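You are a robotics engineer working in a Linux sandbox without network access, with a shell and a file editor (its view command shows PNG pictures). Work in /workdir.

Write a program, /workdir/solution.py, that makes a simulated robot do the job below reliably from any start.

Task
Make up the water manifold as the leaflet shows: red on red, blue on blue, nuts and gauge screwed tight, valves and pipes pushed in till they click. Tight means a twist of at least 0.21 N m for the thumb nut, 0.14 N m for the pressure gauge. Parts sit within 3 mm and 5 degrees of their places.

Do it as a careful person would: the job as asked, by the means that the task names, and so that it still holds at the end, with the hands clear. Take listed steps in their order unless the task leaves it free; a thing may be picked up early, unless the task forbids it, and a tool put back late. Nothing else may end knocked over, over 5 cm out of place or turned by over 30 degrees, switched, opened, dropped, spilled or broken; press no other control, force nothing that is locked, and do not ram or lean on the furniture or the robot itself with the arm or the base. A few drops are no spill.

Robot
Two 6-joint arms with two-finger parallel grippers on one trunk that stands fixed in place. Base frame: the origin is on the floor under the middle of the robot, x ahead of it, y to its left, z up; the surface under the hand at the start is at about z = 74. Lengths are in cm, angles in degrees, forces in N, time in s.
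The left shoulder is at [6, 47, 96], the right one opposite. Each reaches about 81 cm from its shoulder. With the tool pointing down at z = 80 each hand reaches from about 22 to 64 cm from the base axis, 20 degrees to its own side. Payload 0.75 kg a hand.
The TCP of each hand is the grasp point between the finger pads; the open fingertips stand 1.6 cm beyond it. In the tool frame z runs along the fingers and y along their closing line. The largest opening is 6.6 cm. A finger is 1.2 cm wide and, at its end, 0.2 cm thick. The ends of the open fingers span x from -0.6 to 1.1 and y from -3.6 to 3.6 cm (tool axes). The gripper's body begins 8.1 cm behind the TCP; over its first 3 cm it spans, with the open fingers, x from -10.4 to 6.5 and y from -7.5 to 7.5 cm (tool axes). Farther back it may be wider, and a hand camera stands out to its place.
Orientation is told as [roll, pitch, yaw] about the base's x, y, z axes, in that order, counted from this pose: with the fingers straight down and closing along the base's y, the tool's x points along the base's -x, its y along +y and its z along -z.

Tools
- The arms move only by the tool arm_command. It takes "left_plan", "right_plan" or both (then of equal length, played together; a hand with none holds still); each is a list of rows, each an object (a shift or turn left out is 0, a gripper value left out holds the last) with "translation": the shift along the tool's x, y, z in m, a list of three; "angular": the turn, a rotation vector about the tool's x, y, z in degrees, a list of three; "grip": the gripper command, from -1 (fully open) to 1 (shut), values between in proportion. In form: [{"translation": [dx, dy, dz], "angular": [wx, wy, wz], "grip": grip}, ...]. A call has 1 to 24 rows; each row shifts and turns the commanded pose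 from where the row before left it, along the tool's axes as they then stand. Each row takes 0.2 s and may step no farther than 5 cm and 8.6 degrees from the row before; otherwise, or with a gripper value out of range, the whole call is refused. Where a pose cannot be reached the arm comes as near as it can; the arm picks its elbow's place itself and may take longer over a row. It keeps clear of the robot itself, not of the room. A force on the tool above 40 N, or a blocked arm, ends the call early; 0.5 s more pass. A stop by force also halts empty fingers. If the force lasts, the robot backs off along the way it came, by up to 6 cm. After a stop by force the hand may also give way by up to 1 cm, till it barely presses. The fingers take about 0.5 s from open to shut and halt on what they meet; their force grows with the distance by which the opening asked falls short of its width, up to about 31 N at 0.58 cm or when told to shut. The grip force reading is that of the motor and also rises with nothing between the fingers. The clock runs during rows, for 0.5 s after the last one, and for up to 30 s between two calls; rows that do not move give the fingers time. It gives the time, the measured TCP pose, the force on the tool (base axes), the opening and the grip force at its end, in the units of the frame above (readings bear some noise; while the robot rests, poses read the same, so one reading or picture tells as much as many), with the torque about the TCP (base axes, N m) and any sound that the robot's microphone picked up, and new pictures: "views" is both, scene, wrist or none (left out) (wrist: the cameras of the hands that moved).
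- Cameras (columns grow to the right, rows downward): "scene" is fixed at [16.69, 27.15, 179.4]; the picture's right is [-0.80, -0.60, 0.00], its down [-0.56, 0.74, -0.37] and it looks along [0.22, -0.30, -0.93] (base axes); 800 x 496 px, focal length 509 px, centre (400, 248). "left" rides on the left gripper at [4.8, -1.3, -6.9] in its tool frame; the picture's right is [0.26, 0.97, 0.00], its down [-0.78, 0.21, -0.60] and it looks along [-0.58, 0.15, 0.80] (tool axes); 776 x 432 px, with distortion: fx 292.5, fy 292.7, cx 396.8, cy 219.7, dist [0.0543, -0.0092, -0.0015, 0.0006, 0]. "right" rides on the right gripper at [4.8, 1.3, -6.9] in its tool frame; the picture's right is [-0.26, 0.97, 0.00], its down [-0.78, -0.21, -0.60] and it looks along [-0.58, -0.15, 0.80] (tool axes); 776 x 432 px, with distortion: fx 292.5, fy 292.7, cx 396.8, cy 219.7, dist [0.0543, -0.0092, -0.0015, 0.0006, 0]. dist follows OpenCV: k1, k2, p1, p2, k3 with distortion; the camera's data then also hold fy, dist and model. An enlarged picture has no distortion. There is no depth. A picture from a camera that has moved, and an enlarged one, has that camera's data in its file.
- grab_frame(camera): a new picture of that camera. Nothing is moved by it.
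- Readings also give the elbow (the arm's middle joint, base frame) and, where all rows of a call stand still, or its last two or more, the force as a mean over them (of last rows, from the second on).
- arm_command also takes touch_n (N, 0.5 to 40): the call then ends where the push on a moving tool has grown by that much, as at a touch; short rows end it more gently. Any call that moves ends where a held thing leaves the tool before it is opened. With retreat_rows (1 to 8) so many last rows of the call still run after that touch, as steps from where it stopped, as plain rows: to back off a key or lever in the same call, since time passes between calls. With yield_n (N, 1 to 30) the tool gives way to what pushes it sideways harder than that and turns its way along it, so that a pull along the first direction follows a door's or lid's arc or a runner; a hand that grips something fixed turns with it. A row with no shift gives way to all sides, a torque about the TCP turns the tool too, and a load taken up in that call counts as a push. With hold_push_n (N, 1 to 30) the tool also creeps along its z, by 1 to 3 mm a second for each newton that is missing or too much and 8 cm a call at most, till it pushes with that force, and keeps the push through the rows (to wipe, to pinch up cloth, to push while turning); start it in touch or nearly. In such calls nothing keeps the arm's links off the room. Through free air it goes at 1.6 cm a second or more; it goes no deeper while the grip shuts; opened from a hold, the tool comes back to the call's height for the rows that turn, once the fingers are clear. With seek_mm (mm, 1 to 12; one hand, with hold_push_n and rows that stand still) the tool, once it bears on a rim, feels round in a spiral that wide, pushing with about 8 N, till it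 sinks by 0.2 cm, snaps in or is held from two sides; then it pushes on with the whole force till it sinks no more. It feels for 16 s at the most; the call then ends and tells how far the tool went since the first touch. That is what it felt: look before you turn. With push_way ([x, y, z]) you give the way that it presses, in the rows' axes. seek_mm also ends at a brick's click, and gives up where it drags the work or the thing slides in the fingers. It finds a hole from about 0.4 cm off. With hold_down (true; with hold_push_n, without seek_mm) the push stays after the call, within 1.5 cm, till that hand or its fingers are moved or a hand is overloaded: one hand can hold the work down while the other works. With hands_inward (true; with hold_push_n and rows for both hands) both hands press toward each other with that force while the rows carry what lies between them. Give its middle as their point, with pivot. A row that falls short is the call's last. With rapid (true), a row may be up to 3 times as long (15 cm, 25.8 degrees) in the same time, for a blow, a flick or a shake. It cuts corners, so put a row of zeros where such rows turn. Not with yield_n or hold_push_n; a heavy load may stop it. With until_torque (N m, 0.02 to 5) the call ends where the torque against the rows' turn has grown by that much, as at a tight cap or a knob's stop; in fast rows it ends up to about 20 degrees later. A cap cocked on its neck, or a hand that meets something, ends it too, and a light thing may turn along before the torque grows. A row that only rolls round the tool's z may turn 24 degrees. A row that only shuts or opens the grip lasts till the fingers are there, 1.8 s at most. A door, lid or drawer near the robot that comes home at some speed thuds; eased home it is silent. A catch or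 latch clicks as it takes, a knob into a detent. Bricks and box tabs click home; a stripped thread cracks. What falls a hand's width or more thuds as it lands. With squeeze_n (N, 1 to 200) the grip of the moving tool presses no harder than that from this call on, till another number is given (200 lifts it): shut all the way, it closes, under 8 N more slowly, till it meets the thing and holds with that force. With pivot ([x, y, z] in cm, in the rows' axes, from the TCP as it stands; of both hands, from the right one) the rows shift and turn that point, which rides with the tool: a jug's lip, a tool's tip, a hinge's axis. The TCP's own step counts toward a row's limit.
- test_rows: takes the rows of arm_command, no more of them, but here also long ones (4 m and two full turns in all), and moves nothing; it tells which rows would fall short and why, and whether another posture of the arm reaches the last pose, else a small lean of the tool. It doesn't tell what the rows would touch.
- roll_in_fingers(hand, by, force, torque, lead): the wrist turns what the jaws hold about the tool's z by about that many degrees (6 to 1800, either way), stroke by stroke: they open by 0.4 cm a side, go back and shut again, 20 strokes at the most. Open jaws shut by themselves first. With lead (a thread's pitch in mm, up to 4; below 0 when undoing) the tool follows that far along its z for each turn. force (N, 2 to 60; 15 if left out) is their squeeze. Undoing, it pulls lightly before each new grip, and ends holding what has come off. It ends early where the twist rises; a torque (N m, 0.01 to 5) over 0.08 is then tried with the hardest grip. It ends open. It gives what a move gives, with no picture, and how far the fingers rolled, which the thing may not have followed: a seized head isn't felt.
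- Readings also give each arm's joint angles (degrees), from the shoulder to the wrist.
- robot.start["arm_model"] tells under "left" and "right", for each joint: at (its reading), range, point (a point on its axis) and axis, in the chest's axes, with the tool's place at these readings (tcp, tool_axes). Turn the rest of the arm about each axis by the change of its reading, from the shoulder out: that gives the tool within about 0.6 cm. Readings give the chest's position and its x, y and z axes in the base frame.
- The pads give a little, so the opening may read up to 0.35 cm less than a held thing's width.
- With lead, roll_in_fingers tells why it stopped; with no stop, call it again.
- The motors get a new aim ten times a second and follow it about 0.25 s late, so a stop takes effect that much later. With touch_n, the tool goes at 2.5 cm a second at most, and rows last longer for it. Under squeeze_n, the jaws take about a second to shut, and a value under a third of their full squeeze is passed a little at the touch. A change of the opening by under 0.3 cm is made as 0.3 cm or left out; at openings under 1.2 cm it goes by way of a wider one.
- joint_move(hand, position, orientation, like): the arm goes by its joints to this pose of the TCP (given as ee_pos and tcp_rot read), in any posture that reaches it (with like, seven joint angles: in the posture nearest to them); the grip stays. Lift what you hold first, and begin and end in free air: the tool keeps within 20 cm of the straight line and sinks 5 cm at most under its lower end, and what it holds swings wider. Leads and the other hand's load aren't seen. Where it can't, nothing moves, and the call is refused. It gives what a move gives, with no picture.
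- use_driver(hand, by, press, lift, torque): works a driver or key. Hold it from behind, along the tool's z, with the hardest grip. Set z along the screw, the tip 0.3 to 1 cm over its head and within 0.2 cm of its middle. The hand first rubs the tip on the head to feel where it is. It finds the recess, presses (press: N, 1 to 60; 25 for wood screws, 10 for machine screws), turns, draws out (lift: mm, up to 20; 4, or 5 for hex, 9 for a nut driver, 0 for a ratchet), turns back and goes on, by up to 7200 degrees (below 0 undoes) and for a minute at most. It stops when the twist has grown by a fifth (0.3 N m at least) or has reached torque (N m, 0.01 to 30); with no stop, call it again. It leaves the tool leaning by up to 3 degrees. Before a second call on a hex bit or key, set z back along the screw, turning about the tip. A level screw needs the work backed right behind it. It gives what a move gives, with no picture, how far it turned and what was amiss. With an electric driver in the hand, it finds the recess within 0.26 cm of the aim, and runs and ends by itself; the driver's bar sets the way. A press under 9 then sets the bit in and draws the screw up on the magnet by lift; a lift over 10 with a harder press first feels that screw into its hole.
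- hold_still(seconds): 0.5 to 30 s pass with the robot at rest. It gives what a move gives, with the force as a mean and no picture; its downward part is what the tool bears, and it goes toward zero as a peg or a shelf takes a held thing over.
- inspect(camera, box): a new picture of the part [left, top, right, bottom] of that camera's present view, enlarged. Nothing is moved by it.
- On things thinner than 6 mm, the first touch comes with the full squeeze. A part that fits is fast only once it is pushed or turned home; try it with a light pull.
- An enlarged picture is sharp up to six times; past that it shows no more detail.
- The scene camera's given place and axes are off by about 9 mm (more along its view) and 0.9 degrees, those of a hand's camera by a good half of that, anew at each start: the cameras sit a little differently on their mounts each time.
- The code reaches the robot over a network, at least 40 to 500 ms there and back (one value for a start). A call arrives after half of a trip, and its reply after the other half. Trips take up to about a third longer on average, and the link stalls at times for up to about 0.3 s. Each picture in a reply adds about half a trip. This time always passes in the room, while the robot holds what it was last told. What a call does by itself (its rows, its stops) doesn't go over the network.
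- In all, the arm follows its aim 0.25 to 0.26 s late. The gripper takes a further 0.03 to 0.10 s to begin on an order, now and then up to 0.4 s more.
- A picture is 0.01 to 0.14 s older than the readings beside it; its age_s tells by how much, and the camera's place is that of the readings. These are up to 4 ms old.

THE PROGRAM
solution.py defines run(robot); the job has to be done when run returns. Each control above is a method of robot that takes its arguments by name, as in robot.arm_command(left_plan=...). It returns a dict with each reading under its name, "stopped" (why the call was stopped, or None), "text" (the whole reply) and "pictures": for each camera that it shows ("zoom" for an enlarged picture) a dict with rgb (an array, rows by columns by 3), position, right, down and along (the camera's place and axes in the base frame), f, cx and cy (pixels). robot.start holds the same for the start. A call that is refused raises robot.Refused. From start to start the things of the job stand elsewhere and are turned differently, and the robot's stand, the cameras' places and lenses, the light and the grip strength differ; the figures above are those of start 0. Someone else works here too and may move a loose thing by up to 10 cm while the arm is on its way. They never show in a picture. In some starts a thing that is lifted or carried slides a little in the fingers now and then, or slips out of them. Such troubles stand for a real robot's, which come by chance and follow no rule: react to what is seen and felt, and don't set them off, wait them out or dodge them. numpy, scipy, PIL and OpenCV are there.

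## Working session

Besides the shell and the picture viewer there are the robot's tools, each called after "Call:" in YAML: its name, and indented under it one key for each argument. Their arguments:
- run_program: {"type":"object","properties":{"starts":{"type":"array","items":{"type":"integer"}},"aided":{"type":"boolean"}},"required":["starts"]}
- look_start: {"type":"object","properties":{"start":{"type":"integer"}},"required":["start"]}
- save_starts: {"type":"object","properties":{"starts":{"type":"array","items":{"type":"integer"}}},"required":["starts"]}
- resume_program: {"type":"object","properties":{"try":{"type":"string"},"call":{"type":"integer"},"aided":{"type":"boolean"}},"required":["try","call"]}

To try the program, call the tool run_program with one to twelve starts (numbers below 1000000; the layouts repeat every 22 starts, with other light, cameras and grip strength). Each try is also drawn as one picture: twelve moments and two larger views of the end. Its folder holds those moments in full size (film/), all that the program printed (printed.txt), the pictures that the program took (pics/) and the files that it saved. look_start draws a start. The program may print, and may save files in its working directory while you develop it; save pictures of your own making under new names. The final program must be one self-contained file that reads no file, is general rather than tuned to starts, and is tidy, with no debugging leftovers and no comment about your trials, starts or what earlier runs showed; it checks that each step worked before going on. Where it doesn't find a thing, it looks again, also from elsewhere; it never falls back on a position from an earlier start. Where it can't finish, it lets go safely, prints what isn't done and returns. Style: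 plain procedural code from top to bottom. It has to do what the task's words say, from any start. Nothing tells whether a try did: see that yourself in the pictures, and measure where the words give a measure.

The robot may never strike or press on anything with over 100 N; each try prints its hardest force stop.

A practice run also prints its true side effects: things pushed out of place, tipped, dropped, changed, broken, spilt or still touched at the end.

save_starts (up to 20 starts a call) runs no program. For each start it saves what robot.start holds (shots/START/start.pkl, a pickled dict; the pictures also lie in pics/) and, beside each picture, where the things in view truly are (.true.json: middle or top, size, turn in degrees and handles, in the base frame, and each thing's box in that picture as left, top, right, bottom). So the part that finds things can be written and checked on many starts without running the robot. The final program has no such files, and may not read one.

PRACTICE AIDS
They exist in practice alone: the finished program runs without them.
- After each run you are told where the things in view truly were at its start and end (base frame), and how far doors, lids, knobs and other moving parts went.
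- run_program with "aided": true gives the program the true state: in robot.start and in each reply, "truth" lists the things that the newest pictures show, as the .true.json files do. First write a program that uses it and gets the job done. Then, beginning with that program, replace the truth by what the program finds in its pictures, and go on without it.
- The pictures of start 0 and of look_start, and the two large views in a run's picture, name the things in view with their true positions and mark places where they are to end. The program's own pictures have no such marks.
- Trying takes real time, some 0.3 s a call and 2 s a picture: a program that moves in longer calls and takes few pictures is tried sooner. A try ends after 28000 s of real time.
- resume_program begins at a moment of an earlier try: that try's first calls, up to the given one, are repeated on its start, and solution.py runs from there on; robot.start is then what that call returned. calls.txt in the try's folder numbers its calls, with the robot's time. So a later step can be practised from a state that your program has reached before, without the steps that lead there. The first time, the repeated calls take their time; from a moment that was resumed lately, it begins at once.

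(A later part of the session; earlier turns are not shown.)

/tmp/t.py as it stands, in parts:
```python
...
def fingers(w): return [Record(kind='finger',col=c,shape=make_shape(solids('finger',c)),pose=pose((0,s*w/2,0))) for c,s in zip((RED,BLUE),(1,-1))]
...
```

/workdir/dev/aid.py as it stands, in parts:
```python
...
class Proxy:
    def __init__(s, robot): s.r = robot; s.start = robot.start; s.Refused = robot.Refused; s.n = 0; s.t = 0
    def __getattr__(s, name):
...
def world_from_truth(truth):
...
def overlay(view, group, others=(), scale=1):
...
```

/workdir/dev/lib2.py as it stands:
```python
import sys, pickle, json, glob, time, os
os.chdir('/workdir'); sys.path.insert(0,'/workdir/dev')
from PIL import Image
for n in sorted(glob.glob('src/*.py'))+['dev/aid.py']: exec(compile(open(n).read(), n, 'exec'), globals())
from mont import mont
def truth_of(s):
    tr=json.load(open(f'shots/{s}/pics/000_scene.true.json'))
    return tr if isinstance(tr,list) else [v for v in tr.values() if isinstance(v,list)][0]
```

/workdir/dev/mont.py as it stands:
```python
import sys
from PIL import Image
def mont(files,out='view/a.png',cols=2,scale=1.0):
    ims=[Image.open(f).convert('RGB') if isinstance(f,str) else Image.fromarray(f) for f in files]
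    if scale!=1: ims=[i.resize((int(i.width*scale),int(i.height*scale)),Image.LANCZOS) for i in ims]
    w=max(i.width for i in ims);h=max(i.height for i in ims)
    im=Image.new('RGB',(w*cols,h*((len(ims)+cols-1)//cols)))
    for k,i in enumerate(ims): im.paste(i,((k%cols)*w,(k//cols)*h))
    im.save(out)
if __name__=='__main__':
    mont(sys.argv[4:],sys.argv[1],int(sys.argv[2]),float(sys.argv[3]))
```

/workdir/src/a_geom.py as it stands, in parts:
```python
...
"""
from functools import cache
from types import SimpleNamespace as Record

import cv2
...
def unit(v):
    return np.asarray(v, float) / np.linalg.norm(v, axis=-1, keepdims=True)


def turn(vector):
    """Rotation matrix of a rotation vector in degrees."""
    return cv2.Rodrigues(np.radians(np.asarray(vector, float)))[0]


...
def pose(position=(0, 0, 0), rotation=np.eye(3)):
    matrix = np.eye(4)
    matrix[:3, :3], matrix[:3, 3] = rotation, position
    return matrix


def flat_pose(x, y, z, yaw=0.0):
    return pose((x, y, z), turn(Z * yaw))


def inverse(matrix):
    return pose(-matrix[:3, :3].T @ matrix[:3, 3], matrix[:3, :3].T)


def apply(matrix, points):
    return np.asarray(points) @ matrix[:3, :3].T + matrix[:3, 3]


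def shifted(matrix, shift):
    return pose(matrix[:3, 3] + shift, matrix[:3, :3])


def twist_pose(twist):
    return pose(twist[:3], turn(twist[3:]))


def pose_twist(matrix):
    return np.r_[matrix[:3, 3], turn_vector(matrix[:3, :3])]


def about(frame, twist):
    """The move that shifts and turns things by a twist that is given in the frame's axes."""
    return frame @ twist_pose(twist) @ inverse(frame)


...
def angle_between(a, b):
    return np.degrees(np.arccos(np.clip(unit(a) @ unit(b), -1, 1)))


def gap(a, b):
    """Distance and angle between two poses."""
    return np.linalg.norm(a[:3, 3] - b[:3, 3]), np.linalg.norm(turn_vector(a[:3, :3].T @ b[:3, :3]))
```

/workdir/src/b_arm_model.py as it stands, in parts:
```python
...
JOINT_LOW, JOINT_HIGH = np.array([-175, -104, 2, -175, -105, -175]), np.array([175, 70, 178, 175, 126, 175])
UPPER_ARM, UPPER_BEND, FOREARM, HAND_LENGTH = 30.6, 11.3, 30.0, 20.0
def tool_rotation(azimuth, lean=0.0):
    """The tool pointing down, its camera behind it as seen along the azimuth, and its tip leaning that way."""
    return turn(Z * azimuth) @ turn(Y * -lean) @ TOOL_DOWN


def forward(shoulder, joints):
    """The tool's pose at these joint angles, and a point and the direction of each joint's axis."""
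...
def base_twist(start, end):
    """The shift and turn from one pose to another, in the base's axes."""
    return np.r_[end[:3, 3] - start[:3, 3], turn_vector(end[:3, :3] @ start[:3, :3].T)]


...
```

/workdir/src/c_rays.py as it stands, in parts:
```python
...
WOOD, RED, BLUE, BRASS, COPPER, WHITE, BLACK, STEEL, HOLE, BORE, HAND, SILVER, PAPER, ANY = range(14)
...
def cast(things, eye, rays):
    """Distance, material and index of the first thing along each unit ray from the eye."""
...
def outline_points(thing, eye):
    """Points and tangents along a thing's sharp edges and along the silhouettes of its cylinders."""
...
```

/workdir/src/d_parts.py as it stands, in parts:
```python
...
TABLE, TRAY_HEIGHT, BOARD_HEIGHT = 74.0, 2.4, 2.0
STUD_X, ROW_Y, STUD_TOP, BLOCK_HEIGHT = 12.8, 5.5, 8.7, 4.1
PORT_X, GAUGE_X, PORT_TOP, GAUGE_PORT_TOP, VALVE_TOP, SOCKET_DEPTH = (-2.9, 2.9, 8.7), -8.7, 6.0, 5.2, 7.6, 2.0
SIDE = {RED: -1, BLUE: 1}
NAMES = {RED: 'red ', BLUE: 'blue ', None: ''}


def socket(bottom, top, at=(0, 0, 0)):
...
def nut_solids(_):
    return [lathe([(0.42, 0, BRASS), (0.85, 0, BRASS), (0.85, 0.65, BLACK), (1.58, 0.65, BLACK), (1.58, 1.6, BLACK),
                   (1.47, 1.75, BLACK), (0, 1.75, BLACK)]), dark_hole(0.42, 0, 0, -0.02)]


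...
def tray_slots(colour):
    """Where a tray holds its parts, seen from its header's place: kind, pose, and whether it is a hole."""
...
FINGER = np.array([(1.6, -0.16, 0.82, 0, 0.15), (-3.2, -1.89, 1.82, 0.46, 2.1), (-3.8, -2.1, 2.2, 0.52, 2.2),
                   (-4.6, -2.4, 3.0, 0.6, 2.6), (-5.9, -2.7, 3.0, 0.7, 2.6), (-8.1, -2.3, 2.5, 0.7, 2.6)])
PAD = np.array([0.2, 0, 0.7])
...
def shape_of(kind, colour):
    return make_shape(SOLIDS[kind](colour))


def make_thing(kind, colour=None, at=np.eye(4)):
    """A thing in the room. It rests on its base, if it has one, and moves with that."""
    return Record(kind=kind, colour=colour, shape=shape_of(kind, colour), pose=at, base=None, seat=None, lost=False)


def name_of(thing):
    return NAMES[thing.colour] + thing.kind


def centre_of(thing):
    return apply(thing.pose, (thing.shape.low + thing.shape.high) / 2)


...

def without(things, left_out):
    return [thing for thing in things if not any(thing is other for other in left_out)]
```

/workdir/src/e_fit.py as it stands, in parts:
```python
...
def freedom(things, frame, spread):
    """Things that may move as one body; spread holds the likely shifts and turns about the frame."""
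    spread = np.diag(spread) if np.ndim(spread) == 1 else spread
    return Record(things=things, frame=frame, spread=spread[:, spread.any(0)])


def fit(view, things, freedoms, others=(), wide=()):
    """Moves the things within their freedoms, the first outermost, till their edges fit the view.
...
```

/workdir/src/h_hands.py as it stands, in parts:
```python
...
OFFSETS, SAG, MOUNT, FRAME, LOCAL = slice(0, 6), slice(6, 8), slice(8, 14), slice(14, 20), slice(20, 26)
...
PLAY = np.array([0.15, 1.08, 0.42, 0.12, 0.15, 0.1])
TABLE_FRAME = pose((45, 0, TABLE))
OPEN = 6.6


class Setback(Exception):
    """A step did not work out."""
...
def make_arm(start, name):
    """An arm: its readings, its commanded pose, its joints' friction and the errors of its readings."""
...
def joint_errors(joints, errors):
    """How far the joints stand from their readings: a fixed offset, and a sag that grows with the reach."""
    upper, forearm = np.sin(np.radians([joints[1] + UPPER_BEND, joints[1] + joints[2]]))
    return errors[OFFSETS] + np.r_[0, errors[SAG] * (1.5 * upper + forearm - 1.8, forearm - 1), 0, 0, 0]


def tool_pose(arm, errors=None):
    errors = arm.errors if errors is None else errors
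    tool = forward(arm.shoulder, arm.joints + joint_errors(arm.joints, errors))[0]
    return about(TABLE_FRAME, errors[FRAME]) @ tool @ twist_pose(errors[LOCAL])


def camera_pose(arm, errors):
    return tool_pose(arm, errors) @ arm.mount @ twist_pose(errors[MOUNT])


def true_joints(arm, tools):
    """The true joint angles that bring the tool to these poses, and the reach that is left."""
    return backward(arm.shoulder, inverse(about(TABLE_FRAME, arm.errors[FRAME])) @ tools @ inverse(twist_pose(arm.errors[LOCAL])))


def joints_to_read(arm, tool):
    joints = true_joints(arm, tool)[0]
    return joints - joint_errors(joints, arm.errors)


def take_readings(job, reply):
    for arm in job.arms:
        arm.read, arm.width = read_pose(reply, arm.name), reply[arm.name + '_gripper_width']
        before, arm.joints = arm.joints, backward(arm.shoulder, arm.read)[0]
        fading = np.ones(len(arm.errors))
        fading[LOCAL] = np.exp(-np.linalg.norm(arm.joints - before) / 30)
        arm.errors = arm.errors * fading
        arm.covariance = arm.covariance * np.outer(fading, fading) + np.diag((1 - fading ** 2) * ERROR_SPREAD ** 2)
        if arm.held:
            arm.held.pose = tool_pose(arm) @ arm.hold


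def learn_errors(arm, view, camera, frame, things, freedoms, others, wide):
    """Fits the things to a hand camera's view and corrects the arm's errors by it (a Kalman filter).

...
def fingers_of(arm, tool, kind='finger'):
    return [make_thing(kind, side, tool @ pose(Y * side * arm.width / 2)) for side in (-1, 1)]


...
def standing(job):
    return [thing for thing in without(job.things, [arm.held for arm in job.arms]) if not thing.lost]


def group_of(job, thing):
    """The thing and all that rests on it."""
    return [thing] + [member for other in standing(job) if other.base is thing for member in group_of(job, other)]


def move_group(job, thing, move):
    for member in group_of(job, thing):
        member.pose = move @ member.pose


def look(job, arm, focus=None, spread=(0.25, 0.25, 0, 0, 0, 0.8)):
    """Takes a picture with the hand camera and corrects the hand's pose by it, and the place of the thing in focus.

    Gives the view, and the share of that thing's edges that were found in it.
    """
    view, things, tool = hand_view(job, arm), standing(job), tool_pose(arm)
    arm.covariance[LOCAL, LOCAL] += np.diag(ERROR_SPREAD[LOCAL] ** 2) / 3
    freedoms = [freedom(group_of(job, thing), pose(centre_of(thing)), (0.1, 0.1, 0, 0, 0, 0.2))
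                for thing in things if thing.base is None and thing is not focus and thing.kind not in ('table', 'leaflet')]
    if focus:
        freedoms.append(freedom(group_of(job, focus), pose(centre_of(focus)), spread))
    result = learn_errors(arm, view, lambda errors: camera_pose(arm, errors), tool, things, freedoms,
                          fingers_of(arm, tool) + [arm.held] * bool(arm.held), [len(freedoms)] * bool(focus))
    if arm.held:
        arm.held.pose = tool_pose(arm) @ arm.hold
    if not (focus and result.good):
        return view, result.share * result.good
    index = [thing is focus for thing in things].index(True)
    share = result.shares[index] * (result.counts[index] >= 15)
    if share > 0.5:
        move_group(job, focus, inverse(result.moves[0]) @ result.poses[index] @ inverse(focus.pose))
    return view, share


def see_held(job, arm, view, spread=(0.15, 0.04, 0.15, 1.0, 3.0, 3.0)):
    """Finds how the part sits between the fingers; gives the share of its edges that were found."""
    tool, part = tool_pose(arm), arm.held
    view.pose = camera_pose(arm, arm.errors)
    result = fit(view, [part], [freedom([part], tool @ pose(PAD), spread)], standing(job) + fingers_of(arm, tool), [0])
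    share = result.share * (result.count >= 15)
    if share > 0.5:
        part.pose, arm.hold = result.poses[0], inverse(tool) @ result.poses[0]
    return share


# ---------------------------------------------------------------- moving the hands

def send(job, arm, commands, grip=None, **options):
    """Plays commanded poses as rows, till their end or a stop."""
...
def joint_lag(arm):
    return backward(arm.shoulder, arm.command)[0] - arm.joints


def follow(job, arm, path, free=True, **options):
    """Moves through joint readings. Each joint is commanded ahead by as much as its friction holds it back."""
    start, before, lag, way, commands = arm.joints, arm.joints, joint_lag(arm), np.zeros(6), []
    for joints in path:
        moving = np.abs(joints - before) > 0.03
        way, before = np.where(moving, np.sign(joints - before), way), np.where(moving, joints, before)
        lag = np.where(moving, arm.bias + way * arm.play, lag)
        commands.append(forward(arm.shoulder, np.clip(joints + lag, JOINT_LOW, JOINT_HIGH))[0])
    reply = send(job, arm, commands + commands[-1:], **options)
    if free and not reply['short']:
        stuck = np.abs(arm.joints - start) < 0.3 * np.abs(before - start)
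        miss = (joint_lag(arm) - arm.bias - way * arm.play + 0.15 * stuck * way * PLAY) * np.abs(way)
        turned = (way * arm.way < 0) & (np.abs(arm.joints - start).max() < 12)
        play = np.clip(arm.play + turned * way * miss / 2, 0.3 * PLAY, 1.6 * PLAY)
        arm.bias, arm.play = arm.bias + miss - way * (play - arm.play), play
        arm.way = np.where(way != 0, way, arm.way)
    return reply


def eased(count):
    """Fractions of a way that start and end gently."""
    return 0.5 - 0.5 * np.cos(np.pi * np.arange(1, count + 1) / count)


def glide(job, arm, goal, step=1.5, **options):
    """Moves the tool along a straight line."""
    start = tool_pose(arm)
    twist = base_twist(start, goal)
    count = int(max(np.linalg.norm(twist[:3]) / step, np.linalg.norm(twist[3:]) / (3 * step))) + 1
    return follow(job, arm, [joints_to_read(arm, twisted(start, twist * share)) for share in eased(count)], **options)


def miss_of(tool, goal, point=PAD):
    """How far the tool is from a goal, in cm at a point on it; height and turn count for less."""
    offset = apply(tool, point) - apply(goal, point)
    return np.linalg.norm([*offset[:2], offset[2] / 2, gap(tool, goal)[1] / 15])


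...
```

View /workdir/view/a.png

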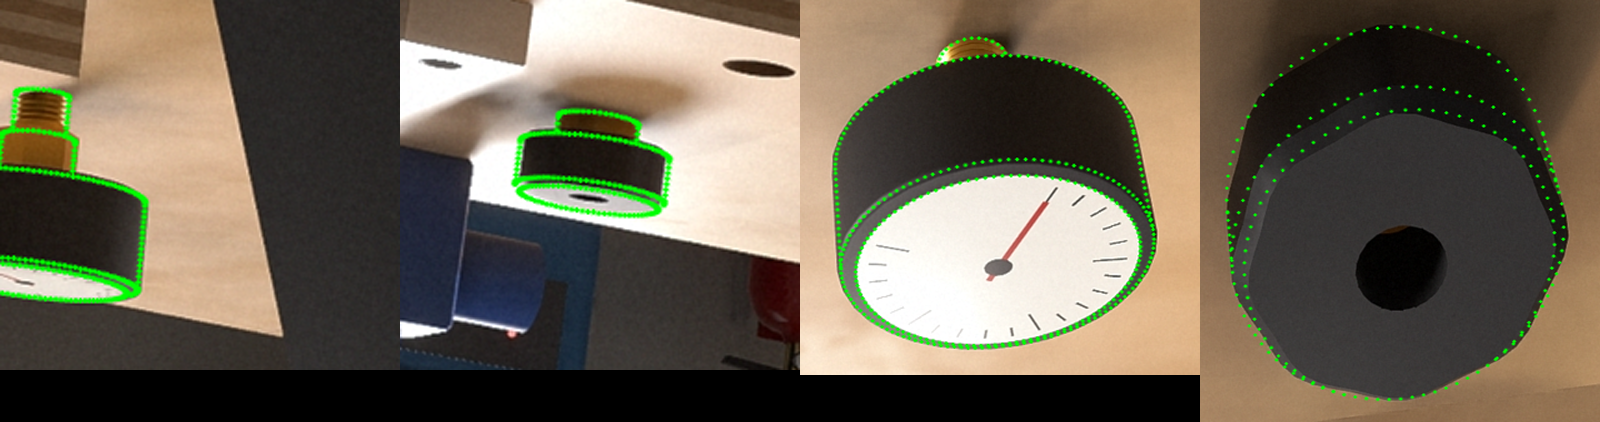

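```bash
cd /workdir && python3 - <<'EOF'
p='src/d_parts.py'; s=open(p).read()
def rep(a,b):
    global s
    assert a in s, a
    s=s.replace(a,b)
rep("""(0.85, 0.65, BLACK), (1.58, 0.65, BLACK), (1.58, 1.6, BLACK),
                   (1.47, 1.75, BLACK), (0, 1.75, BLACK)])""","""(0.85, 0.5, BLACK), (1.54, 0.5, BLACK), (1.54, 1.55, BLACK),
                   (1.42, 1.7, BLACK), (0, 1.7, BLACK)])""")
open(p,'w').write(s)
p='src/h_hands.py'; s=open(p).read()
i=s.index('def follow('); j=s.index('def eased(')
s=s[:i]+'''def follow(job, arm, path, free=True, **options):
    """Moves through joint readings. Each joint is commanded ahead by as much as its friction holds it back."""
    start, before, lag, way, aims = arm.joints, arm.joints, joint_lag(arm), np.zeros(6), []
    for joints in path:
        moving = np.abs(joints - before) > 0.03
        way, before = np.where(moving, np.sign(joints - before), way), np.where(moving, joints, before)
        lag = np.where(moving, arm.bias + way * arm.play, lag)
        aims.append(np.clip(joints + lag, JOINT_LOW, JOINT_HIGH))
    # The robot skips steps under a millimetre. A last step inside the shoulder's friction makes it take the exact aim.
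    aims += [aims[-1] - np.sign(lag[1] - arm.bias[1]) * np.array([0, 0.5, 0, 0, 0, 0]), aims[-1]]
    reply = send(job, arm, [forward(arm.shoulder, aim)[0] for aim in aims], **options)
    if free and not reply['short']:
        stuck = np.abs(arm.joints - start) < 0.3 * np.abs(before - start)
        miss = (joint_lag(arm) - arm.bias - way * arm.play + 0.15 * stuck * way * PLAY) * np.abs(way)
        turned = (way * arm.way < 0) & (np.abs(arm.joints - start).max() < 12)
        play = np.clip(arm.play + turned * way * miss / 3, 0.3 * PLAY, 1.6 * PLAY)
        arm.bias, arm.play = arm.bias + miss - way * (play - arm.play), play
        arm.way = np.where(way != 0, way, arm.way)
    return reply


'''+s[j:]
open(p,'w').write(s)
EOF
cat > src/g_room.py <<'EOF'
# ---------------------------------------------------------------- free space

CELL = 0.25
# The boxes of the gripper's body in the tool's frame: rail, camera, motor block and wrist.
HAND_BOXES = (((-2.2, 2.2), (-7.5, 7.5), (-9.3, -6.7)), ((2.2, 6.3), (-2.3, 2.3), (-8.7, -6.5)),
              ((-10.4, -2), (-2.4, 2.4), (-13, -8.7)), ((-3.2, 3.2), (-3.2, 3.2), (-23, -9.3)))


def box_corners(thing):
    return apply(thing.pose, list(product(*zip(thing.shape.low, thing.shape.high))))


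def make_room(things):
    """The things' heights as seen from above and, at each level, how far each spot lies beside what is higher."""
    things = [thing for thing in things if thing.kind != 'table']
    corners = np.concatenate([box_corners(thing) for thing in things])
    origin = np.r_[corners.min(0)[:2] - 5, TABLE]
    tops = np.full(((corners.max(0) + 5 - origin)[:2] / CELL).astype(int), TABLE)
    for thing in things:
        cells = ((box_corners(thing) - origin)[:, :2] / CELL).astype(int)
        x, y = np.mgrid[cells[:, 0].min():cells[:, 0].max() + 1, cells[:, 1].min():cells[:, 1].max() + 1].reshape(2, -1)
        eye = centre_of(thing) + Z * 400
        rays = unit(np.c_[origin[:2] + (np.c_[x, y] + 0.5) * CELL, np.full(len(x), eye[2] - 400)] - eye)
        tops[x, y] = np.maximum(tops[x, y], eye[2] + cast([thing], eye, rays)[0] * rays[:, 2])
    beside = [np.zeros(tops.shape, np.uint8)]
    for level in np.arange(TABLE, tops.max() + CELL, CELL):
        free = cv2.distanceTransform((tops < level + 0.05).astype(np.uint8), cv2.DIST_L2, 5)
        beside.append(np.clip(free * 10 - 5, 0, 250).astype(np.uint8))
    return Record(origin=origin, tops=tops, beside=np.array(beside))


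def top_at(room, points):
    cells = np.clip(((points[..., :2] - room.origin[:2]) / CELL).astype(int), 0, np.array(room.tops.shape) - 1)
    return room.tops[cells[..., 0], cells[..., 1]]


def clearance(room, points, radii=0.0):
    """The least sideways gap between balls at these points and the things in the room; 0 or less where they touch."""
    cells = (points - room.origin) / CELL
    cells[..., 2] += 1 - radii / CELL
    x, y, z = (np.clip(cells[..., axis].astype(int), 0, size - 1) for axis, size in enumerate(np.roll(room.beside.shape, -1)))
    return (room.beside[z, x, y] * (CELL / 10) - radii).min(-1)


def spread_out(poses, points):
    """The points as they lie at each of the poses."""
    return points @ np.swapaxes(poses[:, :3, :3], 1, 2) + poses[:, None, :3, 3]


def finger_section(z):
    """The least and greatest x of a finger, and its inner and outer face, at these z."""
    return [np.interp(-z, -FINGER[:, 0], column) for column in FINGER[:, 1:].T]


@cache
def hand_balls(opening):
    """Points all over the hand in the tool's frame, each with a radius that covers the gaps between them."""
    rows = []
    for z in np.r_[np.arange(1.6, -2.0, -0.5), np.arange(-2.2, -7.5, -0.9)]:
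        x0, x1, inner, outer = finger_section(z)
        rows += [(x, side * (opening / 2 + y), z, max(0, -0.05 * z))
                 for x in np.linspace(x0, x1, 4) for y in (inner, outer) for side in (-1, 1)]
    for limits in HAND_BOXES:
        axes = [np.linspace(low + 0.3, high - 0.3, int((high - low) / 1.9) + 2) for low, high in limits]
        rows += [(*point, 0.8) for point in product(*axes) if any(value in axis[[0, -1]] for value, axis in zip(point, axes))]
    return np.array(rows)


def hand_clearance(room, arm, tools, opening):
    """The gap between the room's things and the hand with its forearm, at each of these tool poses."""
    balls = hand_balls(round(opening, 1))
    wrists = tools[:, :3, 3] - HAND_LENGTH * tools[:, :3, 2]
    forearms = wrists[:, None] + unit(arm.shoulder - wrists)[:, None] * np.arange(0, 25, 4)[:, None]
    return np.minimum(clearance(room, spread_out(tools, balls[:, :3]), balls[:, 3]), clearance(room, forearms, 3.5))


@cache
def skin_of(kind, colour):
    """Points all over a thing, in its own frame."""
    points = np.concatenate([outline_points(make_thing(kind, colour), eye)[0] for eye in 300 * np.eye(3)])
    return points[np.unique(np.round(points / 0.6), axis=0, return_index=True)[1]]


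EOF
cat > src/i_plan.py <<'EOF'
# ---------------------------------------------------------------- planning grasps and hand-overs

LEAST_REACH_LEFT, RISE, REGRASP_COST = 2.6, 4.0, 14.0
LEANS = (-90, -75, -60, -50, -40, -30, -20, -10, 0, 10, 20, 30, 40, 50, 60, 75, 90)
FULL_TURN = range(0, 360, 15)
# For each kind: its width between the fingers, the opening to come with, and the axis about which it is round or long.
GRIP = {'valve': (2.45, 3.9, Z), 'pipe': (1.5, 3.2, Z), 'nut': (3.1, 4.5, Z), 'gauge': (4.8, 6.4, Z),
        'header': (2.4, 5.0, X), 'bar': (2.4, 3.8, Y), 'board': (3.04, 4.4, Z)}


def pinch(point, azimuth, lean, roll=0):
    """The tool's pose, in a part's frame, in which the pads meet at this point."""
    return pose(point, turn(Z * azimuth) @ turn(X * roll) @ tool_rotation(0, lean)) @ pose(-PAD * (abs(lean) > 0, 1, 1))


def closes_freely(shape, tool, width):
    """Whether nothing that sticks out of the part gets between the fingers."""
    x, y, z = apply(inverse(tool), shape.edges[:, :3]).T
    x0, x1, inner, _ = finger_section(z)
    return not ((z < 1.85) & (x > x0 - 0.25) & (x < x1 + 0.25) & (np.abs(y) > width / 2 + inner + 0.15)).any()


@cache
def grasps_of(kind, colour):
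    """The ways to hold a part: tool poses in its frame with their costs, and the turns that leave the part the same."""
    spins = [np.eye(4)]
    if kind == 'header':
        ways = [((0.3, 0, 2.5), azimuth, lean, roll, (lean / 30) ** 2 + (roll / 25) ** 2)
                for azimuth in (0, 180) for lean in LEANS[3:-3] for roll in range(-50, 51, 10)]
    elif kind == 'bar':
        spins.append(flat_pose(0, 0, 0, 180))
        ways = [((0, y, 1.15 + abs(roll) / 40), 90, lean, roll, (lean / 30) ** 2 + abs(y) / 2 + (roll / 4) ** 2)
                for y in (-3, 0, 3) for lean in LEANS[3:-3] for roll in (-14, -7, 0, 7, 14)]
    elif kind == 'board':
        ways = [((x, y, BOARD_HEIGHT + 1.2), azimuth, lean, 0, (lean / 15) ** 2) for x in (-STUD_X, STUD_X)
                for y in (-ROW_Y, ROW_Y) for azimuth in (90, 270) for lean in LEANS[4:-4]]
    elif kind == 'valve':
        ways = [((0, 0, z), azimuth, lean, 0, (lean / 25) ** 2 + (z < 6) / 2)
                for z in (5.9, 6.8) for azimuth in FULL_TURN for lean in LEANS]
    else:
        spins = [flat_pose(0, 0, 0, azimuth) for azimuth in FULL_TURN]
        heights = {'pipe': (6.0, 7.4), 'nut': (1.25,), 'gauge': (3.2,)}[kind]
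        ways = [((0, 0, z), 0, lean, 0, (lean / 25) ** 2 + (z > 7)) for z in heights for lean in LEANS]
    ways = [way for way in ways if way[3] or closes_freely(shape_of(kind, colour), pinch(*way[:4]), GRIP[kind][0] + 0.1)]
    return Record(tools=np.array([pinch(*way[:4]) for way in ways]), costs=np.array([way[4] for way in ways]),
                  spins=np.array(spins))


def posture_costs(arm, tools):
    """How awkward each of these tool poses is for the arm; infinite where it can't get there."""
    joints, left = true_joints(arm, tools)
    joints = joints - arm.errors[OFFSETS]
    inside = np.minimum(joints - JOINT_LOW, JOINT_HIGH - joints).min(-1)
    cost = (np.maximum(6.5 - left, 0) / 1.6) ** 2 + (np.maximum(25 - joints[..., 4], 0) / 8) ** 2
    cost += (np.maximum(25 - inside, 0) / 15) ** 2 + (np.maximum(left - 25, 0) / 6) ** 2
    return np.where((inside > 6) & (joints[..., 4] > 10) & (left > LEAST_REACH_LEFT), cost, np.inf), joints


def reach_costs(arm, tools):
    """The cost of coming down to each of these tool poses from above."""
    (low, low_joints), (high, high_joints) = posture_costs(arm, tools), posture_costs(arm, pose(Z * RISE) @ tools)
    camera_rise = tools[..., 2, :3] @ arm.mount[:3, 2]
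    cost = (low + high) / 2 + (np.maximum(camera_rise + 0.6, 0) / 0.3) ** 2
    return np.where(np.abs(high_joints - low_joints).max(-1) < 45, cost, np.inf)


@cache
def room_of_part(kind, colour, up):
    """A room with nothing but the part, afloat, with this direction of its own upward; and the part's pose in it."""
    at = pose(Z * (TABLE + 16), Rotation.align_vectors([Z], [up])[0].as_matrix())
    return make_room([make_thing(kind, colour, at)]), at


def grasp_costs(room, arm, part, at, tools):
    """The cost of taking or leaving the part, at this pose, with each of the tool poses given in its frame."""
    costs = reach_costs(arm, at @ tools)
    reached = np.isfinite(costs)
    if room is not None and reached.any():
        opening, (own_room, afloat) = GRIP[part.kind][1], room_of_part(part.kind, part.colour, tuple(at[2, :3].round(1)))
        balls = hand_balls(opening)
        gaps = np.minimum(hand_clearance(room, arm, at @ tools[reached], opening),
                          1.6 * clearance(own_room, spread_out(afloat @ tools[reached], balls[:, :3]), balls[:, 3]))
        costs[reached] += np.where(gaps > 0.25, 1 / np.maximum(gaps, 0.25) ** 2, np.inf)
    return costs


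def make_place(base, at, depth=0.0, cost=0.0):
    """A place for a part: on what, where on that, and how deep it has to be lowered into it."""
    return Record(base=base, at=at, depth=depth, cost=cost, seat=False)


def pose_of(place):
    return place.base.pose @ place.at


def place_costs(room, arm, part, place, holds):
    """The costs of the holds (tool poses in the part's frame) at a place, for each spin of the part."""
    costs = grasp_costs(room, arm, part, pose_of(place), grasps_of(part.kind, part.colour).spins[:, None] @ holds)
    if place.seat and part.kind in TIGHT:
        costs[:, holds[:, 2, 2] > -0.985] = np.inf
    return costs


def free_holes(job, part):
    """The empty holes in the trays that can keep this part upright."""
    taken, places = np.array([thing.pose[:3, 3] for thing in without(standing(job), [part])]), []
    for tray in of_kind(job, 'tray'):
        for kind, slot, hole in tray_slots(tray.colour):
            fits = hole and (kind != 'gauge' or part.kind == 'gauge')
            if fits and np.linalg.norm(taken - apply(tray.pose, slot[:3, 3]), axis=1).min() > 1.5:
                depth = SUNK[part.kind] + 1.2 * (part.kind == 'gauge' != kind)
                places += [make_place(tray, flat_pose(*slot[:2, 3], TRAY_HEIGHT - depth, yaw), depth, (kind != part.kind) / 2)
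                           for yaw in range(0, 360, 45 if part.kind == 'valve' else 360)]
    return places


def flat_rests(job, room, part, most=70):
    """Clear flat spots on the trays and on the table between them where the part can lie as it lay."""
    (left, right), table, places = of_kind(job, 'tray'), of_kind(job, 'table')[0], []
    skin = skin_of(part.kind, part.colour)
    for _ in range(40 * most):
        ends = [apply(tray.pose, (job.random.uniform(-14, 14), 0, 0)) for tray in (left, right)]
        spot = ends[0] + job.random.uniform() * (ends[1] - ends[0])
        at = pose(spot, turn(Z * job.random.uniform(0, 360)) @ part.attitude)
        points = apply(at, skin)
        tops = top_at(room, points)
        lift = Z * (tops.max() - points[:, 2].min())
        if np.ptp(tops) < 0.1 and clearance(room, points + lift + Z * 0.3) > 1.2:
            base = next((thing for thing in of_kind(job, 'tray') + of_kind(job, 'board') if covers(thing, spot)), table)
            places.append(make_place(base, inverse(base.pose) @ shifted(at, lift), cost=1 + 20 * stands_loosely(part)))
            if len(places) == most:
                break
    return places


def covers(thing, point):
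    local = apply(inverse(thing.pose), point)[:2]
    return bool((local > thing.shape.low[:2]).all() and (local < thing.shape.high[:2]).all())


def stands_loosely(part):
    return part.kind in SUNK and part.attitude[2, 2] > 0.9


def plan_route(job, part, goals, with_rests):
    """The cheapest way to bring a part to one of the goals, by way of rests where one grasp won't do.

    Gives the first arm and grasp, and all places with the cost that is left once the part is there.
    """
    room, grasps = make_room(without(standing(job), group_of(job, part))), grasps_of(part.kind, part.colour)
    rests = (free_holes(job, part) if part.kind in SUNK else []) + flat_rests(job, room, part) if with_rests else []
    places, doubt = goals + rests, job.doubt * job.random.random((2, len(grasps.costs)))
    costs = np.array([[place_costs(room, arm, part, place, grasps.tools).min(0) for place in places] for arm in job.arms])
    fees = np.array([place.cost + REGRASP_COST * (index >= len(goals)) for index, place in enumerate(places)])
    left = np.where(np.arange(len(places)) < len(goals), fees, np.inf)
    for _ in range(4):
        onward = (costs + left[:, None]).min(1) + grasps.costs + doubt
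        left[len(goals):] = ((costs + onward[:, None]).min((0, 2)) + fees)[len(goals):]
    picks = np.array([grasp_costs(room, arm, part, part.pose, grasps.spins[:, None] @ grasps.tools) for arm in job.arms])
    totals = picks + onward[:, None]
    arm, spin, grasp = np.unravel_index(totals.argmin(), totals.shape)
    return Record(part=part, cost=totals.min(), arm=job.arms[arm], spin=grasps.spins[spin], hold=grasps.tools[grasp],
                  places=places, left=left, room=room)


def best_route(job, parts, goals):
    """The cheapest route of any of these parts."""
    routes = [plan_route(job, part, goals, False) for part in parts]
    if min(route.cost for route in routes) > 1.3 * REGRASP_COST:
        routes = [plan_route(job, part, goals, True) for part in parts]
    route = min(routes, key=lambda route: route.cost)
    if not np.isfinite(route.cost):
        raise Setback(f'no way to carry the {name_of(route.part)} was found')
    return route


def best_place(arm, route):
    """Where to bring the part as it truly sits in the hand, and with which spin."""
    holds = inverse(arm.hold)[None]
    totals = np.array([place_costs(route.room, arm, arm.held, place, holds)[:, 0] for place in route.places]) + route.left[:, None]
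    place, spin = np.unravel_index(totals.argmin(), totals.shape)
    if not np.isfinite(totals.min()):
        raise Setback(f'the {name_of(arm.held)} sits badly in the hand')
    return route.places[place], grasps_of(arm.held.kind, arm.held.colour).spins[spin]


def make_seats():
    """The parts' places on the board in the leaflet's order, each with the seat under it and how deep it goes in."""
    def seat(kind, colour, x, y, z, depth, under=None):
        return Record(kind=kind, colour=colour, at=flat_pose(x, y, BOARD_HEIGHT + z), depth=depth, under=under, part=None)

    headers = {colour: seat('header', colour, 0, side * ROW_Y, 0, 0.94) for colour, side in SIDE.items()}
    clamped = STUD_TOP - BOARD_HEIGHT - BLOCK_HEIGHT
    bars = [seat('bar', None, x, 0, BLOCK_HEIGHT, clamped) for x in (-STUD_X, STUD_X)]
    nuts = [seat('nut', None, x, 0, BLOCK_HEIGHT + 1.2, clamped - 1.2) for x in (-STUD_X, STUD_X)]
    gauge = seat('gauge', None, GAUGE_X, ROW_Y, GAUGE_PORT_TOP - 1.0, 1.0, headers[BLUE])
    valves = [seat('valve', colour, x, side * ROW_Y, PORT_TOP - SOCKET_DEPTH, SOCKET_DEPTH, headers[colour])
              for colour, side in SIDE.items() for x in PORT_X]
    pipes = [seat('pipe', valve.colour, *valve.at[:2, 3], PORT_TOP + VALVE_TOP - 2 * SOCKET_DEPTH, SOCKET_DEPTH, valve)
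             for valve in valves]
    return [*headers.values(), *bars, *nuts, gauge, *valves, *pipes]


def place_of(seat, board):
    """A seat as a place on the part under it, or on the board while that is missing."""
    on_part = seat.under and seat.under.part
    place = make_place(on_part or board, inverse(seat.under.at) @ seat.at if on_part else seat.at, seat.depth)
    place.seat = seat
    return place


EOF
python3 - <<'EOF'
p='/workdir/src/a_geom.py'; s=open(p).read()
s=s.replace("from functools import cache\n","from functools import cache\nfrom itertools import product\n"); open(p,'w').write(s)
p='/workdir/src/d_parts.py'; s=open(p).read()
s=s.replace("SIDE = {RED: -1, BLUE: 1}\n","SIDE = {RED: -1, BLUE: 1}\nSUNK = {'valve': 2.0, 'pipe': 2.1, 'gauge': 1.0}\nTIGHT = {'nut': 0.21, 'gauge': 0.14}\n")
s=s.replace("""    return Record(kind=kind, colour=colour, shape=shape_of(kind, colour), pose=at, base=None, seat=None, lost=False)""","""    return Record(kind=kind, colour=colour, shape=shape_of(kind, colour), pose=at, attitude=np.eye(3), base=None,
                  seat=None, lost=False)""")
s=s.replace("def without(things, left_out):","def of_kind(job, kind):\n    return [thing for thing in job.things if thing.kind == kind]\n\n\ndef without(things, left_out):")
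open(p,'w').write(s)
EOF
```

```text
(no output)
```

```bash
cd /workdir && head -5 runs/009_start0/calls.txt | cut -c1-200 && python3 - <<'EOF'
p='/workdir/src/h_hands.py'; s=open(p).read()
def rep(a,b):
    global s
    assert a in s, a
    s=s.replace(a,b)
rep('''def tool_pose(arm, errors=None):
    errors = arm.errors if errors is None else errors
    tool = forward(arm.shoulder, arm.joints + joint_errors(arm.joints, errors))[0]
    return about(TABLE_FRAME, errors[FRAME]) @ tool @ twist_pose(errors[LOCAL])


def camera_pose(arm, errors):
    return tool_pose(arm, errors) @ arm.mount @ twist_pose(errors[MOUNT])
''','''def tool_at(arm, joints, errors):
    tool = forward(arm.shoulder, joints + joint_errors(joints, errors))[0]
    return about(TABLE_FRAME, errors[FRAME]) @ tool @ twist_pose(errors[LOCAL])


def tool_pose(arm):
    return tool_at(arm, arm.joints, arm.errors)


def camera_pose(arm, errors):
    return tool_at(arm, arm.joints, errors) @ arm.mount @ twist_pose(errors[MOUNT])
''')
i=s.index('def see_held('); j=s.index('# ---------------------------------------------------------------- moving the hands')
s=s[:i]+'''def see_held(job, arm, view, slack=1.0):
    """Finds how the part sits between the fingers; gives the share of its edges that were found."""
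    tool, part = tool_pose(arm), arm.held
    view.pose = camera_pose(arm, arm.errors)
    spread = np.c_[np.diag([0.15, 0.03, 0.15, 0.5, 2.5, 0.5]), np.r_[0, 0, 0, 2.5 * arm.hold[:3, :3] @ GRIP[part.kind][2]]]
    spread = np.linalg.cholesky(spread @ spread.T) * slack
    result = fit(view, [part], [freedom([part], tool @ pose(PAD), spread)], standing(job) + fingers_of(arm, tool), [0])
    share = result.share * (result.count >= 15)
    debug('held', result.count, share, pose_twist(inverse(tool @ pose(PAD)) @ result.moves[0] @ tool @ pose(PAD)))  #dbg
    if share > 0.5:
        part.pose, arm.hold = result.poses[0], inverse(tool) @ result.poses[0]
    snap(view, standing(job) + [part], fingers_of(arm, tool))  #dbg
    return share


'''+s[j:]
rep('''    if arm.held:
        arm.held.pose = tool_pose(arm) @ arm.hold
    if not (focus and result.good):
        return view, result.share * result.good
''','''    if arm.held:
        arm.held.pose = tool_pose(arm) @ arm.hold
    debug('look', result.count, result.share, base_twist(tool, tool_pose(arm)))  #dbg
    if not (focus and result.good):
        return view, result.share * result.good
''')
rep('''    if share > 0.5:
        move_group(job, focus,''','''    debug('  focus', focus.kind, result.counts[index], share, base_twist(focus.pose, inverse(result.moves[0]) @ result.poses[index]))  #dbg
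    if not arm.held: snap(view, [Record(shape=t.shape, pose=inverse(result.moves[0]) @ p) for t, p in zip(things, result.poses)], fingers_of(arm, tool_pose(arm)))  #dbg
    if share > 0.5:
        move_group(job, focus,''')
i=s.index('def miss_of(')
s=s[:i]+'''def miss_of(arm, goal):
    """How far the hand, or the foot of the part in it, is from a goal in cm; height and turn count for less."""
    tool, points = tool_pose(arm), apply(arm.hold, FEET.get(arm.held.kind, [(0, 0, 0)])) if arm.held else PAD[None]
    offsets = (apply(tool, points) - apply(goal, points)) * (1, 1, 0.4)
    return np.hypot(np.linalg.norm(offsets, axis=1).max(), gap(tool, goal)[1] / 15)


def settle(job, arm, goal, tolerance):
    """Glides to a goal and corrects what the readings show to be missing."""
    for _ in range(4):
        if miss_of(arm, goal) < tolerance:
            break
        glide(job, arm, goal)
        debug('  settle', miss_of(arm, goal), base_twist(goal, tool_pose(arm)))  #dbg


def set_opening(job, arm, width):
    return send(job, arm, [arm.command], grip=float(np.clip(1 - 2 * width / OPEN, -1, 1)))


def raised(arm, tool, rise):
    """The tool's pose so much higher, drawn in toward the shoulder as far as the reach asks."""
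    wrist = tool[:3, 3] - HAND_LENGTH * tool[:3, 2] - arm.shoulder
    allowed = np.sqrt(max(max(np.linalg.norm(wrist), 56) ** 2 - (wrist[2] + rise) ** 2, 400))
    return shifted(tool, np.r_[min(allowed - np.linalg.norm(wrist[:2]), 0) * unit(wrist[:2]), rise])


def load_clearance(room, arm, tools):
    """The gap between the room's things and the hand with what it holds."""
    gaps = hand_clearance(room, arm, tools, arm.width)
    if arm.held:
        gaps = np.minimum(gaps, clearance(room, spread_out(tools @ arm.hold, skin_of(arm.held.kind, arm.held.colour)), 0.2))
    return gaps


def paced(path, tools):
    """A path of joint readings cut into rows that start and end gently."""
    lengths = np.r_[0, np.cumsum([max(np.divide(gap(a, b), (3.0, 7.5))) + 1e-6 for a, b in zip(tools, tools[1:])])]
    count = int(lengths[-1]) + 4
    speeds = np.minimum(np.minimum(np.arange(count), np.arange(count)[::-1]) + 0.5, 3)
    return np.array([np.interp(np.cumsum(speeds) / speeds.sum() * lengths[-1], lengths, column) for column in path.T]).T


def way_over(room, arm, goal):
    """The lowest way up, across and down to a tool pose that keeps well clear of the room's things."""
    start = tool_pose(arm)
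    for height in max(start[2, 3], goal[2, 3]) + np.arange(0, 33, 3.0):
        up, down = (np.unwrap([joints_to_read(arm, raised(arm, end, rise)) for rise in np.linspace(0, height - end[2, 3], 8)],
                              period=360, axis=0) for end in (start, goal))
        path = np.clip(np.r_[up, np.linspace(up[-1], down[-1], 40), down[::-1]], JOINT_LOW + 2, JOINT_HIGH - 2)
        tools = np.array([tool_at(arm, joints, arm.errors) for joints in path])
        gaps = load_clearance(room, arm, tools)
        if load_clearance(room, arm, pose(Z * -2.0) @ tools[8:-8]).min() > 2.0 and gaps.min() > min(gaps[0], gaps[-1], 1) - 0.3:
            return paced(path, tools)
    raise Setback('no clear way for the arm was found')


def travel(job, arm, goal):
    room = make_room(standing(job))
    for _ in range(3):
        if not follow(job, arm, way_over(room, arm, goal))['short']:
            return
    raise Setback('the arm was stopped on its way')


def parking_pose(arm):
    azimuth = 60 * arm.side
    return pose(arm.shoulder + turn(Z * azimuth) @ (18, 0, 5), tool_rotation(azimuth))


def park(job, arm):
    if gap(tool_pose(arm), parking_pose(arm))[0] > 6:
        travel(job, arm, parking_pose(arm))


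'''
rep("OPEN = 6.6\n","OPEN = 6.6\nFEET = {'header': [(-STUD_X, 0, 0), (STUD_X, 0, 0)], 'bar': [(0, -2, 0), (0, 2, 0)]}\n")
open(p,'w').write(s)
EOF
cat > src/j_skills.py <<'EOF'
# ---------------------------------------------------------------- taking and putting parts

def slack_of(thing):
    """How far a thing may lie from where it was seen last: shifts and turns about its middle."""
    if thing.kind in ('tray', 'board', 'header'):
        return 0.2, 0.2, 0, 0, 0, 0.6
    if thing.kind == 'bar':
        return 0.25, 0.25, 0, 0, 0, 2.0
    if thing.pose[2, 2] < 0.9:
        return 0.3, 0.3, 0.1, 4.0, 4.0, 4.0
    return 0.25, 0.25, 0.05 * (thing.kind != 'nut'), *[0.7 * (thing.kind != 'nut')] * 2, 4.0 * (thing.kind == 'valve')


def look_at(job, arm, thing):
    """Looks at a thing, and more widely if it isn't found at once. Gives the view."""
    if thing.kind == 'table':
        return look(job, arm)[0]
    for widening in (1, 3):
        view, share = look(job, arm, thing, widening * np.array(slack_of(thing)))
        if share > 0.5:
            return view
    raise Setback(f'the {name_of(thing)} is not where it was')


def hover_height(job, arm, tool, least):
    """How far above a tool pose the hand and its load are safe even if they arrive a little off."""
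    rises = np.arange(least, 16, 0.5)
    gaps = load_clearance(make_room(standing(job)), arm, np.array([shifted(tool, Z * (rise - 1.2)) for rise in rises]))
    return rises[np.argmax(np.r_[gaps[:-1] > 1.3, True])]


def grip(job, arm, part, hold):
    """Brings the open fingers round a part, guided by the hand camera, and shuts them."""
    width, opening, _ = GRIP[part.kind]
    for other in without(job.arms, [arm]):
        park(job, other)
    set_opening(job, arm, opening)
    rise = hover_height(job, arm, part.pose @ hold, 2.0)
    travel(job, arm, raised(arm, part.pose @ hold, rise))
    for _ in range(4):
        look_at(job, arm, part)
        above = raised(arm, part.pose @ hold, rise)
        far = miss_of(arm, above) > 0.6
        settle(job, arm, above, 0.15)
        if not far:
            break
    if rise > RISE:
        settle(job, arm, shifted(part.pose @ hold, Z * RISE), 0.2)
    glide(job, arm, shifted(part.pose @ hold, Z * 0.3), step=0.8)
    look_at(job, arm, part)
    settle(job, arm, part.pose @ hold, 0.12)
    if miss_of(arm, part.pose @ hold) > 0.45:
        raise Setback(f'the fingers did not get round the {name_of(part)}')
    set_opening(job, arm, 0)
    debug('gripped', arm.width, base_twist(part.pose @ hold, tool_pose(arm)))  #dbg
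    if abs(arm.width + 0.05 - width) > 0.4:
        raise Setback(f'the fingers missed the {name_of(part)}')
    arm.hold = inverse(tool_pose(arm)) @ part.pose
    arm.hold[1, 3] -= apply(arm.hold @ hold, PAD)[1]


def still_held(arm):
    if arm.width < GRIP[arm.held.kind][0] - 0.6:
        part, arm.held = arm.held, None
        part.lost = True
        raise Setback(f'the {name_of(part)} slipped out of the fingers')


def check_load(job, arm, view):
    still_held(arm)
    if see_held(job, arm, view) < 0.5 and see_held(job, arm, view, 4.0) < 0.5:
        raise Setback(f'the {name_of(arm.held)} is not seen in the hand')


def take(job, route):
    arm, part = route.arm, route.part
    part.pose = part.pose @ route.spin
    grip(job, arm, part, route.hold)
    sunk = max(top_at(route.room, part.pose[:3, 3]) - part.pose[2, 3], 0) * (part.kind in SUNK)
    arm.held, part.base, above = part, None, shifted(tool_pose(arm), Z * (sunk + 1.8))
    glide(job, arm, above, step=0.8)
    settle(job, arm, above, 0.4)
    check_load(job, arm, look(job, arm)[0])


def tool_over(arm, place, spin, rise):
    return shifted(pose_of(place) @ spin, Z * rise) @ inverse(arm.hold)


def height_over(arm, place):
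    return (arm.held.pose[:3, 3] - pose_of(place)[:3, 3])[2]


def aim(job, arm, place, spin, rise, tolerance):
    """Brings the held part to this height over its place by looking and correcting."""
    for _ in range(4):
        check_load(job, arm, look_at(job, arm, place.base))
        goal = tool_over(arm, place, spin, rise)
        miss = miss_of(arm, goal)
        debug('aim', miss)  #dbg
        settle(job, arm, goal, tolerance)
        if miss < 3 * tolerance:
            break


def lower(job, arm, place, spin, rise):
    """Lowers the held part gently; gives how much too high it stays."""
    glide(job, arm, tool_over(arm, place, spin, rise), step=0.4, free=False)
    debug('lower to', rise, 'at', height_over(arm, place), base_twist(tool_over(arm, place, spin, rise), tool_pose(arm)), joint_lag(arm) - arm.bias)  #dbg
    return height_over(arm, place) - rise


def release(job, arm, place):
    """Lets the part go and lifts the hand clear of it."""
    part, tool = arm.held, tool_pose(arm)
    set_opening(job, arm, GRIP[part.kind][1])
    part.pose, part.base, arm.held = tool @ arm.hold, place.base, None
    glide(job, arm, shifted(tool, Z * 3), step=0.8)


EOF
cat >> dev/aid.py <<'EOF'

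import sys
DBG = open('debug.txt', 'w') if 'OFFLINE' not in globals() else sys.stdout
PROXY = [None]
def fmt(a):
    if isinstance(a, float): return '%.2f' % a
    return str(a)
def debug(*a):
    p = PROXY[0]
    print(f'#{p.n} {p.t:.0f}s' if p else '', *map(fmt, a), file=DBG, flush=True)
def say(*a):
    p = PROXY[0]
    debug('==', *a); print(f'#{p.n} {p.t:.0f}s' if p else '', *map(fmt, a))
def snap(view, group, others=()):
    if PROXY[0]: cv2.imwrite(f'v{PROXY[0].n:04d}.jpg', overlay(view, group, others)[..., ::-1], [1, 85])
def save_state(job):
    r, job.robot = job.robot, None
    pickle.dump(job, open(f'state_{r.n}.pkl', 'wb')); job.robot = r
def load_state(robot, path):
    job = pickle.load(open('/workdir/runs/' + path, 'rb')); job.robot = robot
    robot.n = int(path.split('_')[-1][:-4])
    for t in job.things: t.shape = shape_of(t.kind, t.colour)
    return job
EOF
sed -i 's/def __init__(s, robot): s.r = robot;/def __init__(s, robot): PROXY[0] = s; s.r = robot;/' dev/aid.py
sed -i "s/            if r.get('stopped') or r.get('heard'): print(.*/            if r.get('stopped') or r.get('heard'): say(name, 'stopped:', r.get('stopped'), 'heard:', r.get('heard'))/" dev/aid.py
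sed -i 's/^from PIL import Image/from PIL import Image\nOFFLINE=1/' dev/lib2.py
cat > dev/t1.py <<'EOF'
exec(open('/workdir/dev/lib2.py').read())
def fake_job(s):
    st=pickle.load(open(f'shots/{s}/start.pkl','rb'))
    job=Record(robot=None,arms=[make_arm(st,n) for n in('left','right')],things=world_from_truth(truth_of(s)),random=np.random.default_rng(0),doubt=0,seats=make_seats())
    return job
def desc(route):
    h=route.hold; w=route.part.pose@route.spin@h
    return f'{name_of(route.part):12s} {route.arm.name:5s} cost {route.cost:5.1f} lean {angle_between(w[:3,2],-Z):3.0f} az {np.degrees(np.arctan2(-w[1,0],-w[0,0])):4.0f} n{len(route.places)}'
if __name__=='__main__':
  job=fake_job(0); board=of_kind(job,'board')[0]
  for k in GRIP: 
    t=time.time(); g=grasps_of(k,RED if k in('header','valve','pipe') else None); print(k,len(g.tools),time.time()-t)
  print(len(hand_balls(4.0)))
  for seat in job.seats:
    t=time.time()
    for hop in range(4):
        parts=[p for p in job.things if p.kind==seat.kind and p.colour==seat.colour and not p.seat]
        try: route=best_route(job,parts,[place_of(seat,board)])
        except Setback as e: print(e); break
        arm,part=route.arm,route.part; d=desc(route)
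        arm.held,arm.hold=part,inverse(route.hold)
        place,spin=best_place(arm,route); part.pose=pose_of(place)@spin; part.base=place.base; arm.held=None
        print(d,'->',place.base.kind,part.pose[:3,3],'%.1fs'%(time.time()-t))
        if place.seat: part.seat=seat; seat.part=part; break
EOF
python3 dev/t1.py
```

```text
1 0.9 s arm_command
2 1.9 s arm_command
3 3.3 s arm_command
4 4.2 s arm_command
5 5.5 s arm_command
valve 390 0.0872960090637207
pipe 34 0.003320455551147461
nut 17 0.0017588138580322266
gauge 17 0.0017809867858886719
header 242 0.012105941772460938
bar 165 0.00826573371887207
board 0 0.014162063598632812
604src/g_room.py:28: RuntimeWarning: overflow encountered in multiply
  beside.append(np.clip(free * 10 - 5, 0, 250).astype(np.uint8))
Traceback (most recent call last):
  File "/workdir/dev/t1.py", line 18, in <module>
    try: route=best_route(job,parts,[place_of(seat,board)])
               ~~~~~~~~~~^^^^^^^^^^^^^^^^^^^^^^^^^^^^^^^^^^
  File "src/i_plan.py", line 168, in best_route
    routes = [plan_route(job, part, goals, False) for part in parts]
              ~~~~~~~~~~^^^^^^^^^^^^^^^^^^^^^^^^^
  File "src/i_plan.py", line 153, in plan_route
    costs = np.array([[place_costs(room, arm, part, place, grasps.tools).min(0) for place in places] for arm in job.arms])
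                       ~~~~~~~~~~~^^^^^^^^^^^^^^^^^^^^^^^^^^^^^^^^^^^^^^
  File "src/i_plan.py", line 98, in place_costs
    costs = grasp_costs(room, arm, part, pose_of(place), grasps_of(part.kind, part.colour).spins[:, None] @ holds)
  File "src/i_plan.py", line 76, in grasp_costs
    costs = reach_costs(arm, at @ tools)
  File "src/i_plan.py", line 61, in reach_costs
    (low, low_joints), (high, high_joints) = posture_costs(arm, tools), posture_costs(arm, pose(Z * RISE) @ tools)
                                             ~~~~~~~~~~~~~^^^^^^^^^^^^
  File "src/i_plan.py", line 51, in posture_costs
    joints, left = true_joints(arm, tools)
                   ~~~~~~~~~~~^^^^^^^^^^^^
  File "src/h_hands.py", line 51, in true_joints
    return backward(arm.shoulder, inverse(about(TABLE_FRAME, arm.errors[FRAME])) @ tools @ inverse(twist_pose(arm.errors[LOCAL])))
  File "src/b_arm_model.py", line 37, in backward
    forearm = Rotation.from_euler('ZY', np.stack([waist, upper + elbow], -1)).as_matrix()
              ~~~~~~~~~~~~~~~~~~~^^^^^^^^^^^^^^^^^^^^^^^^^^^^^^^^^^^^^^^^^^^^
  File "scipy/spatial/transform/_rotation.pyx", line 1428, in scipy.spatial.transform._rotation.Rotation.from_euler
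  File "scipy/spatial/transform/_rotation.pyx", line 541, in scipy.spatial.transform._rotation._format_angles
ValueError: Expected `angles` to be at most 2-dimensional with width equal to number of axes specified, got (1, 242, 2) for shape
```

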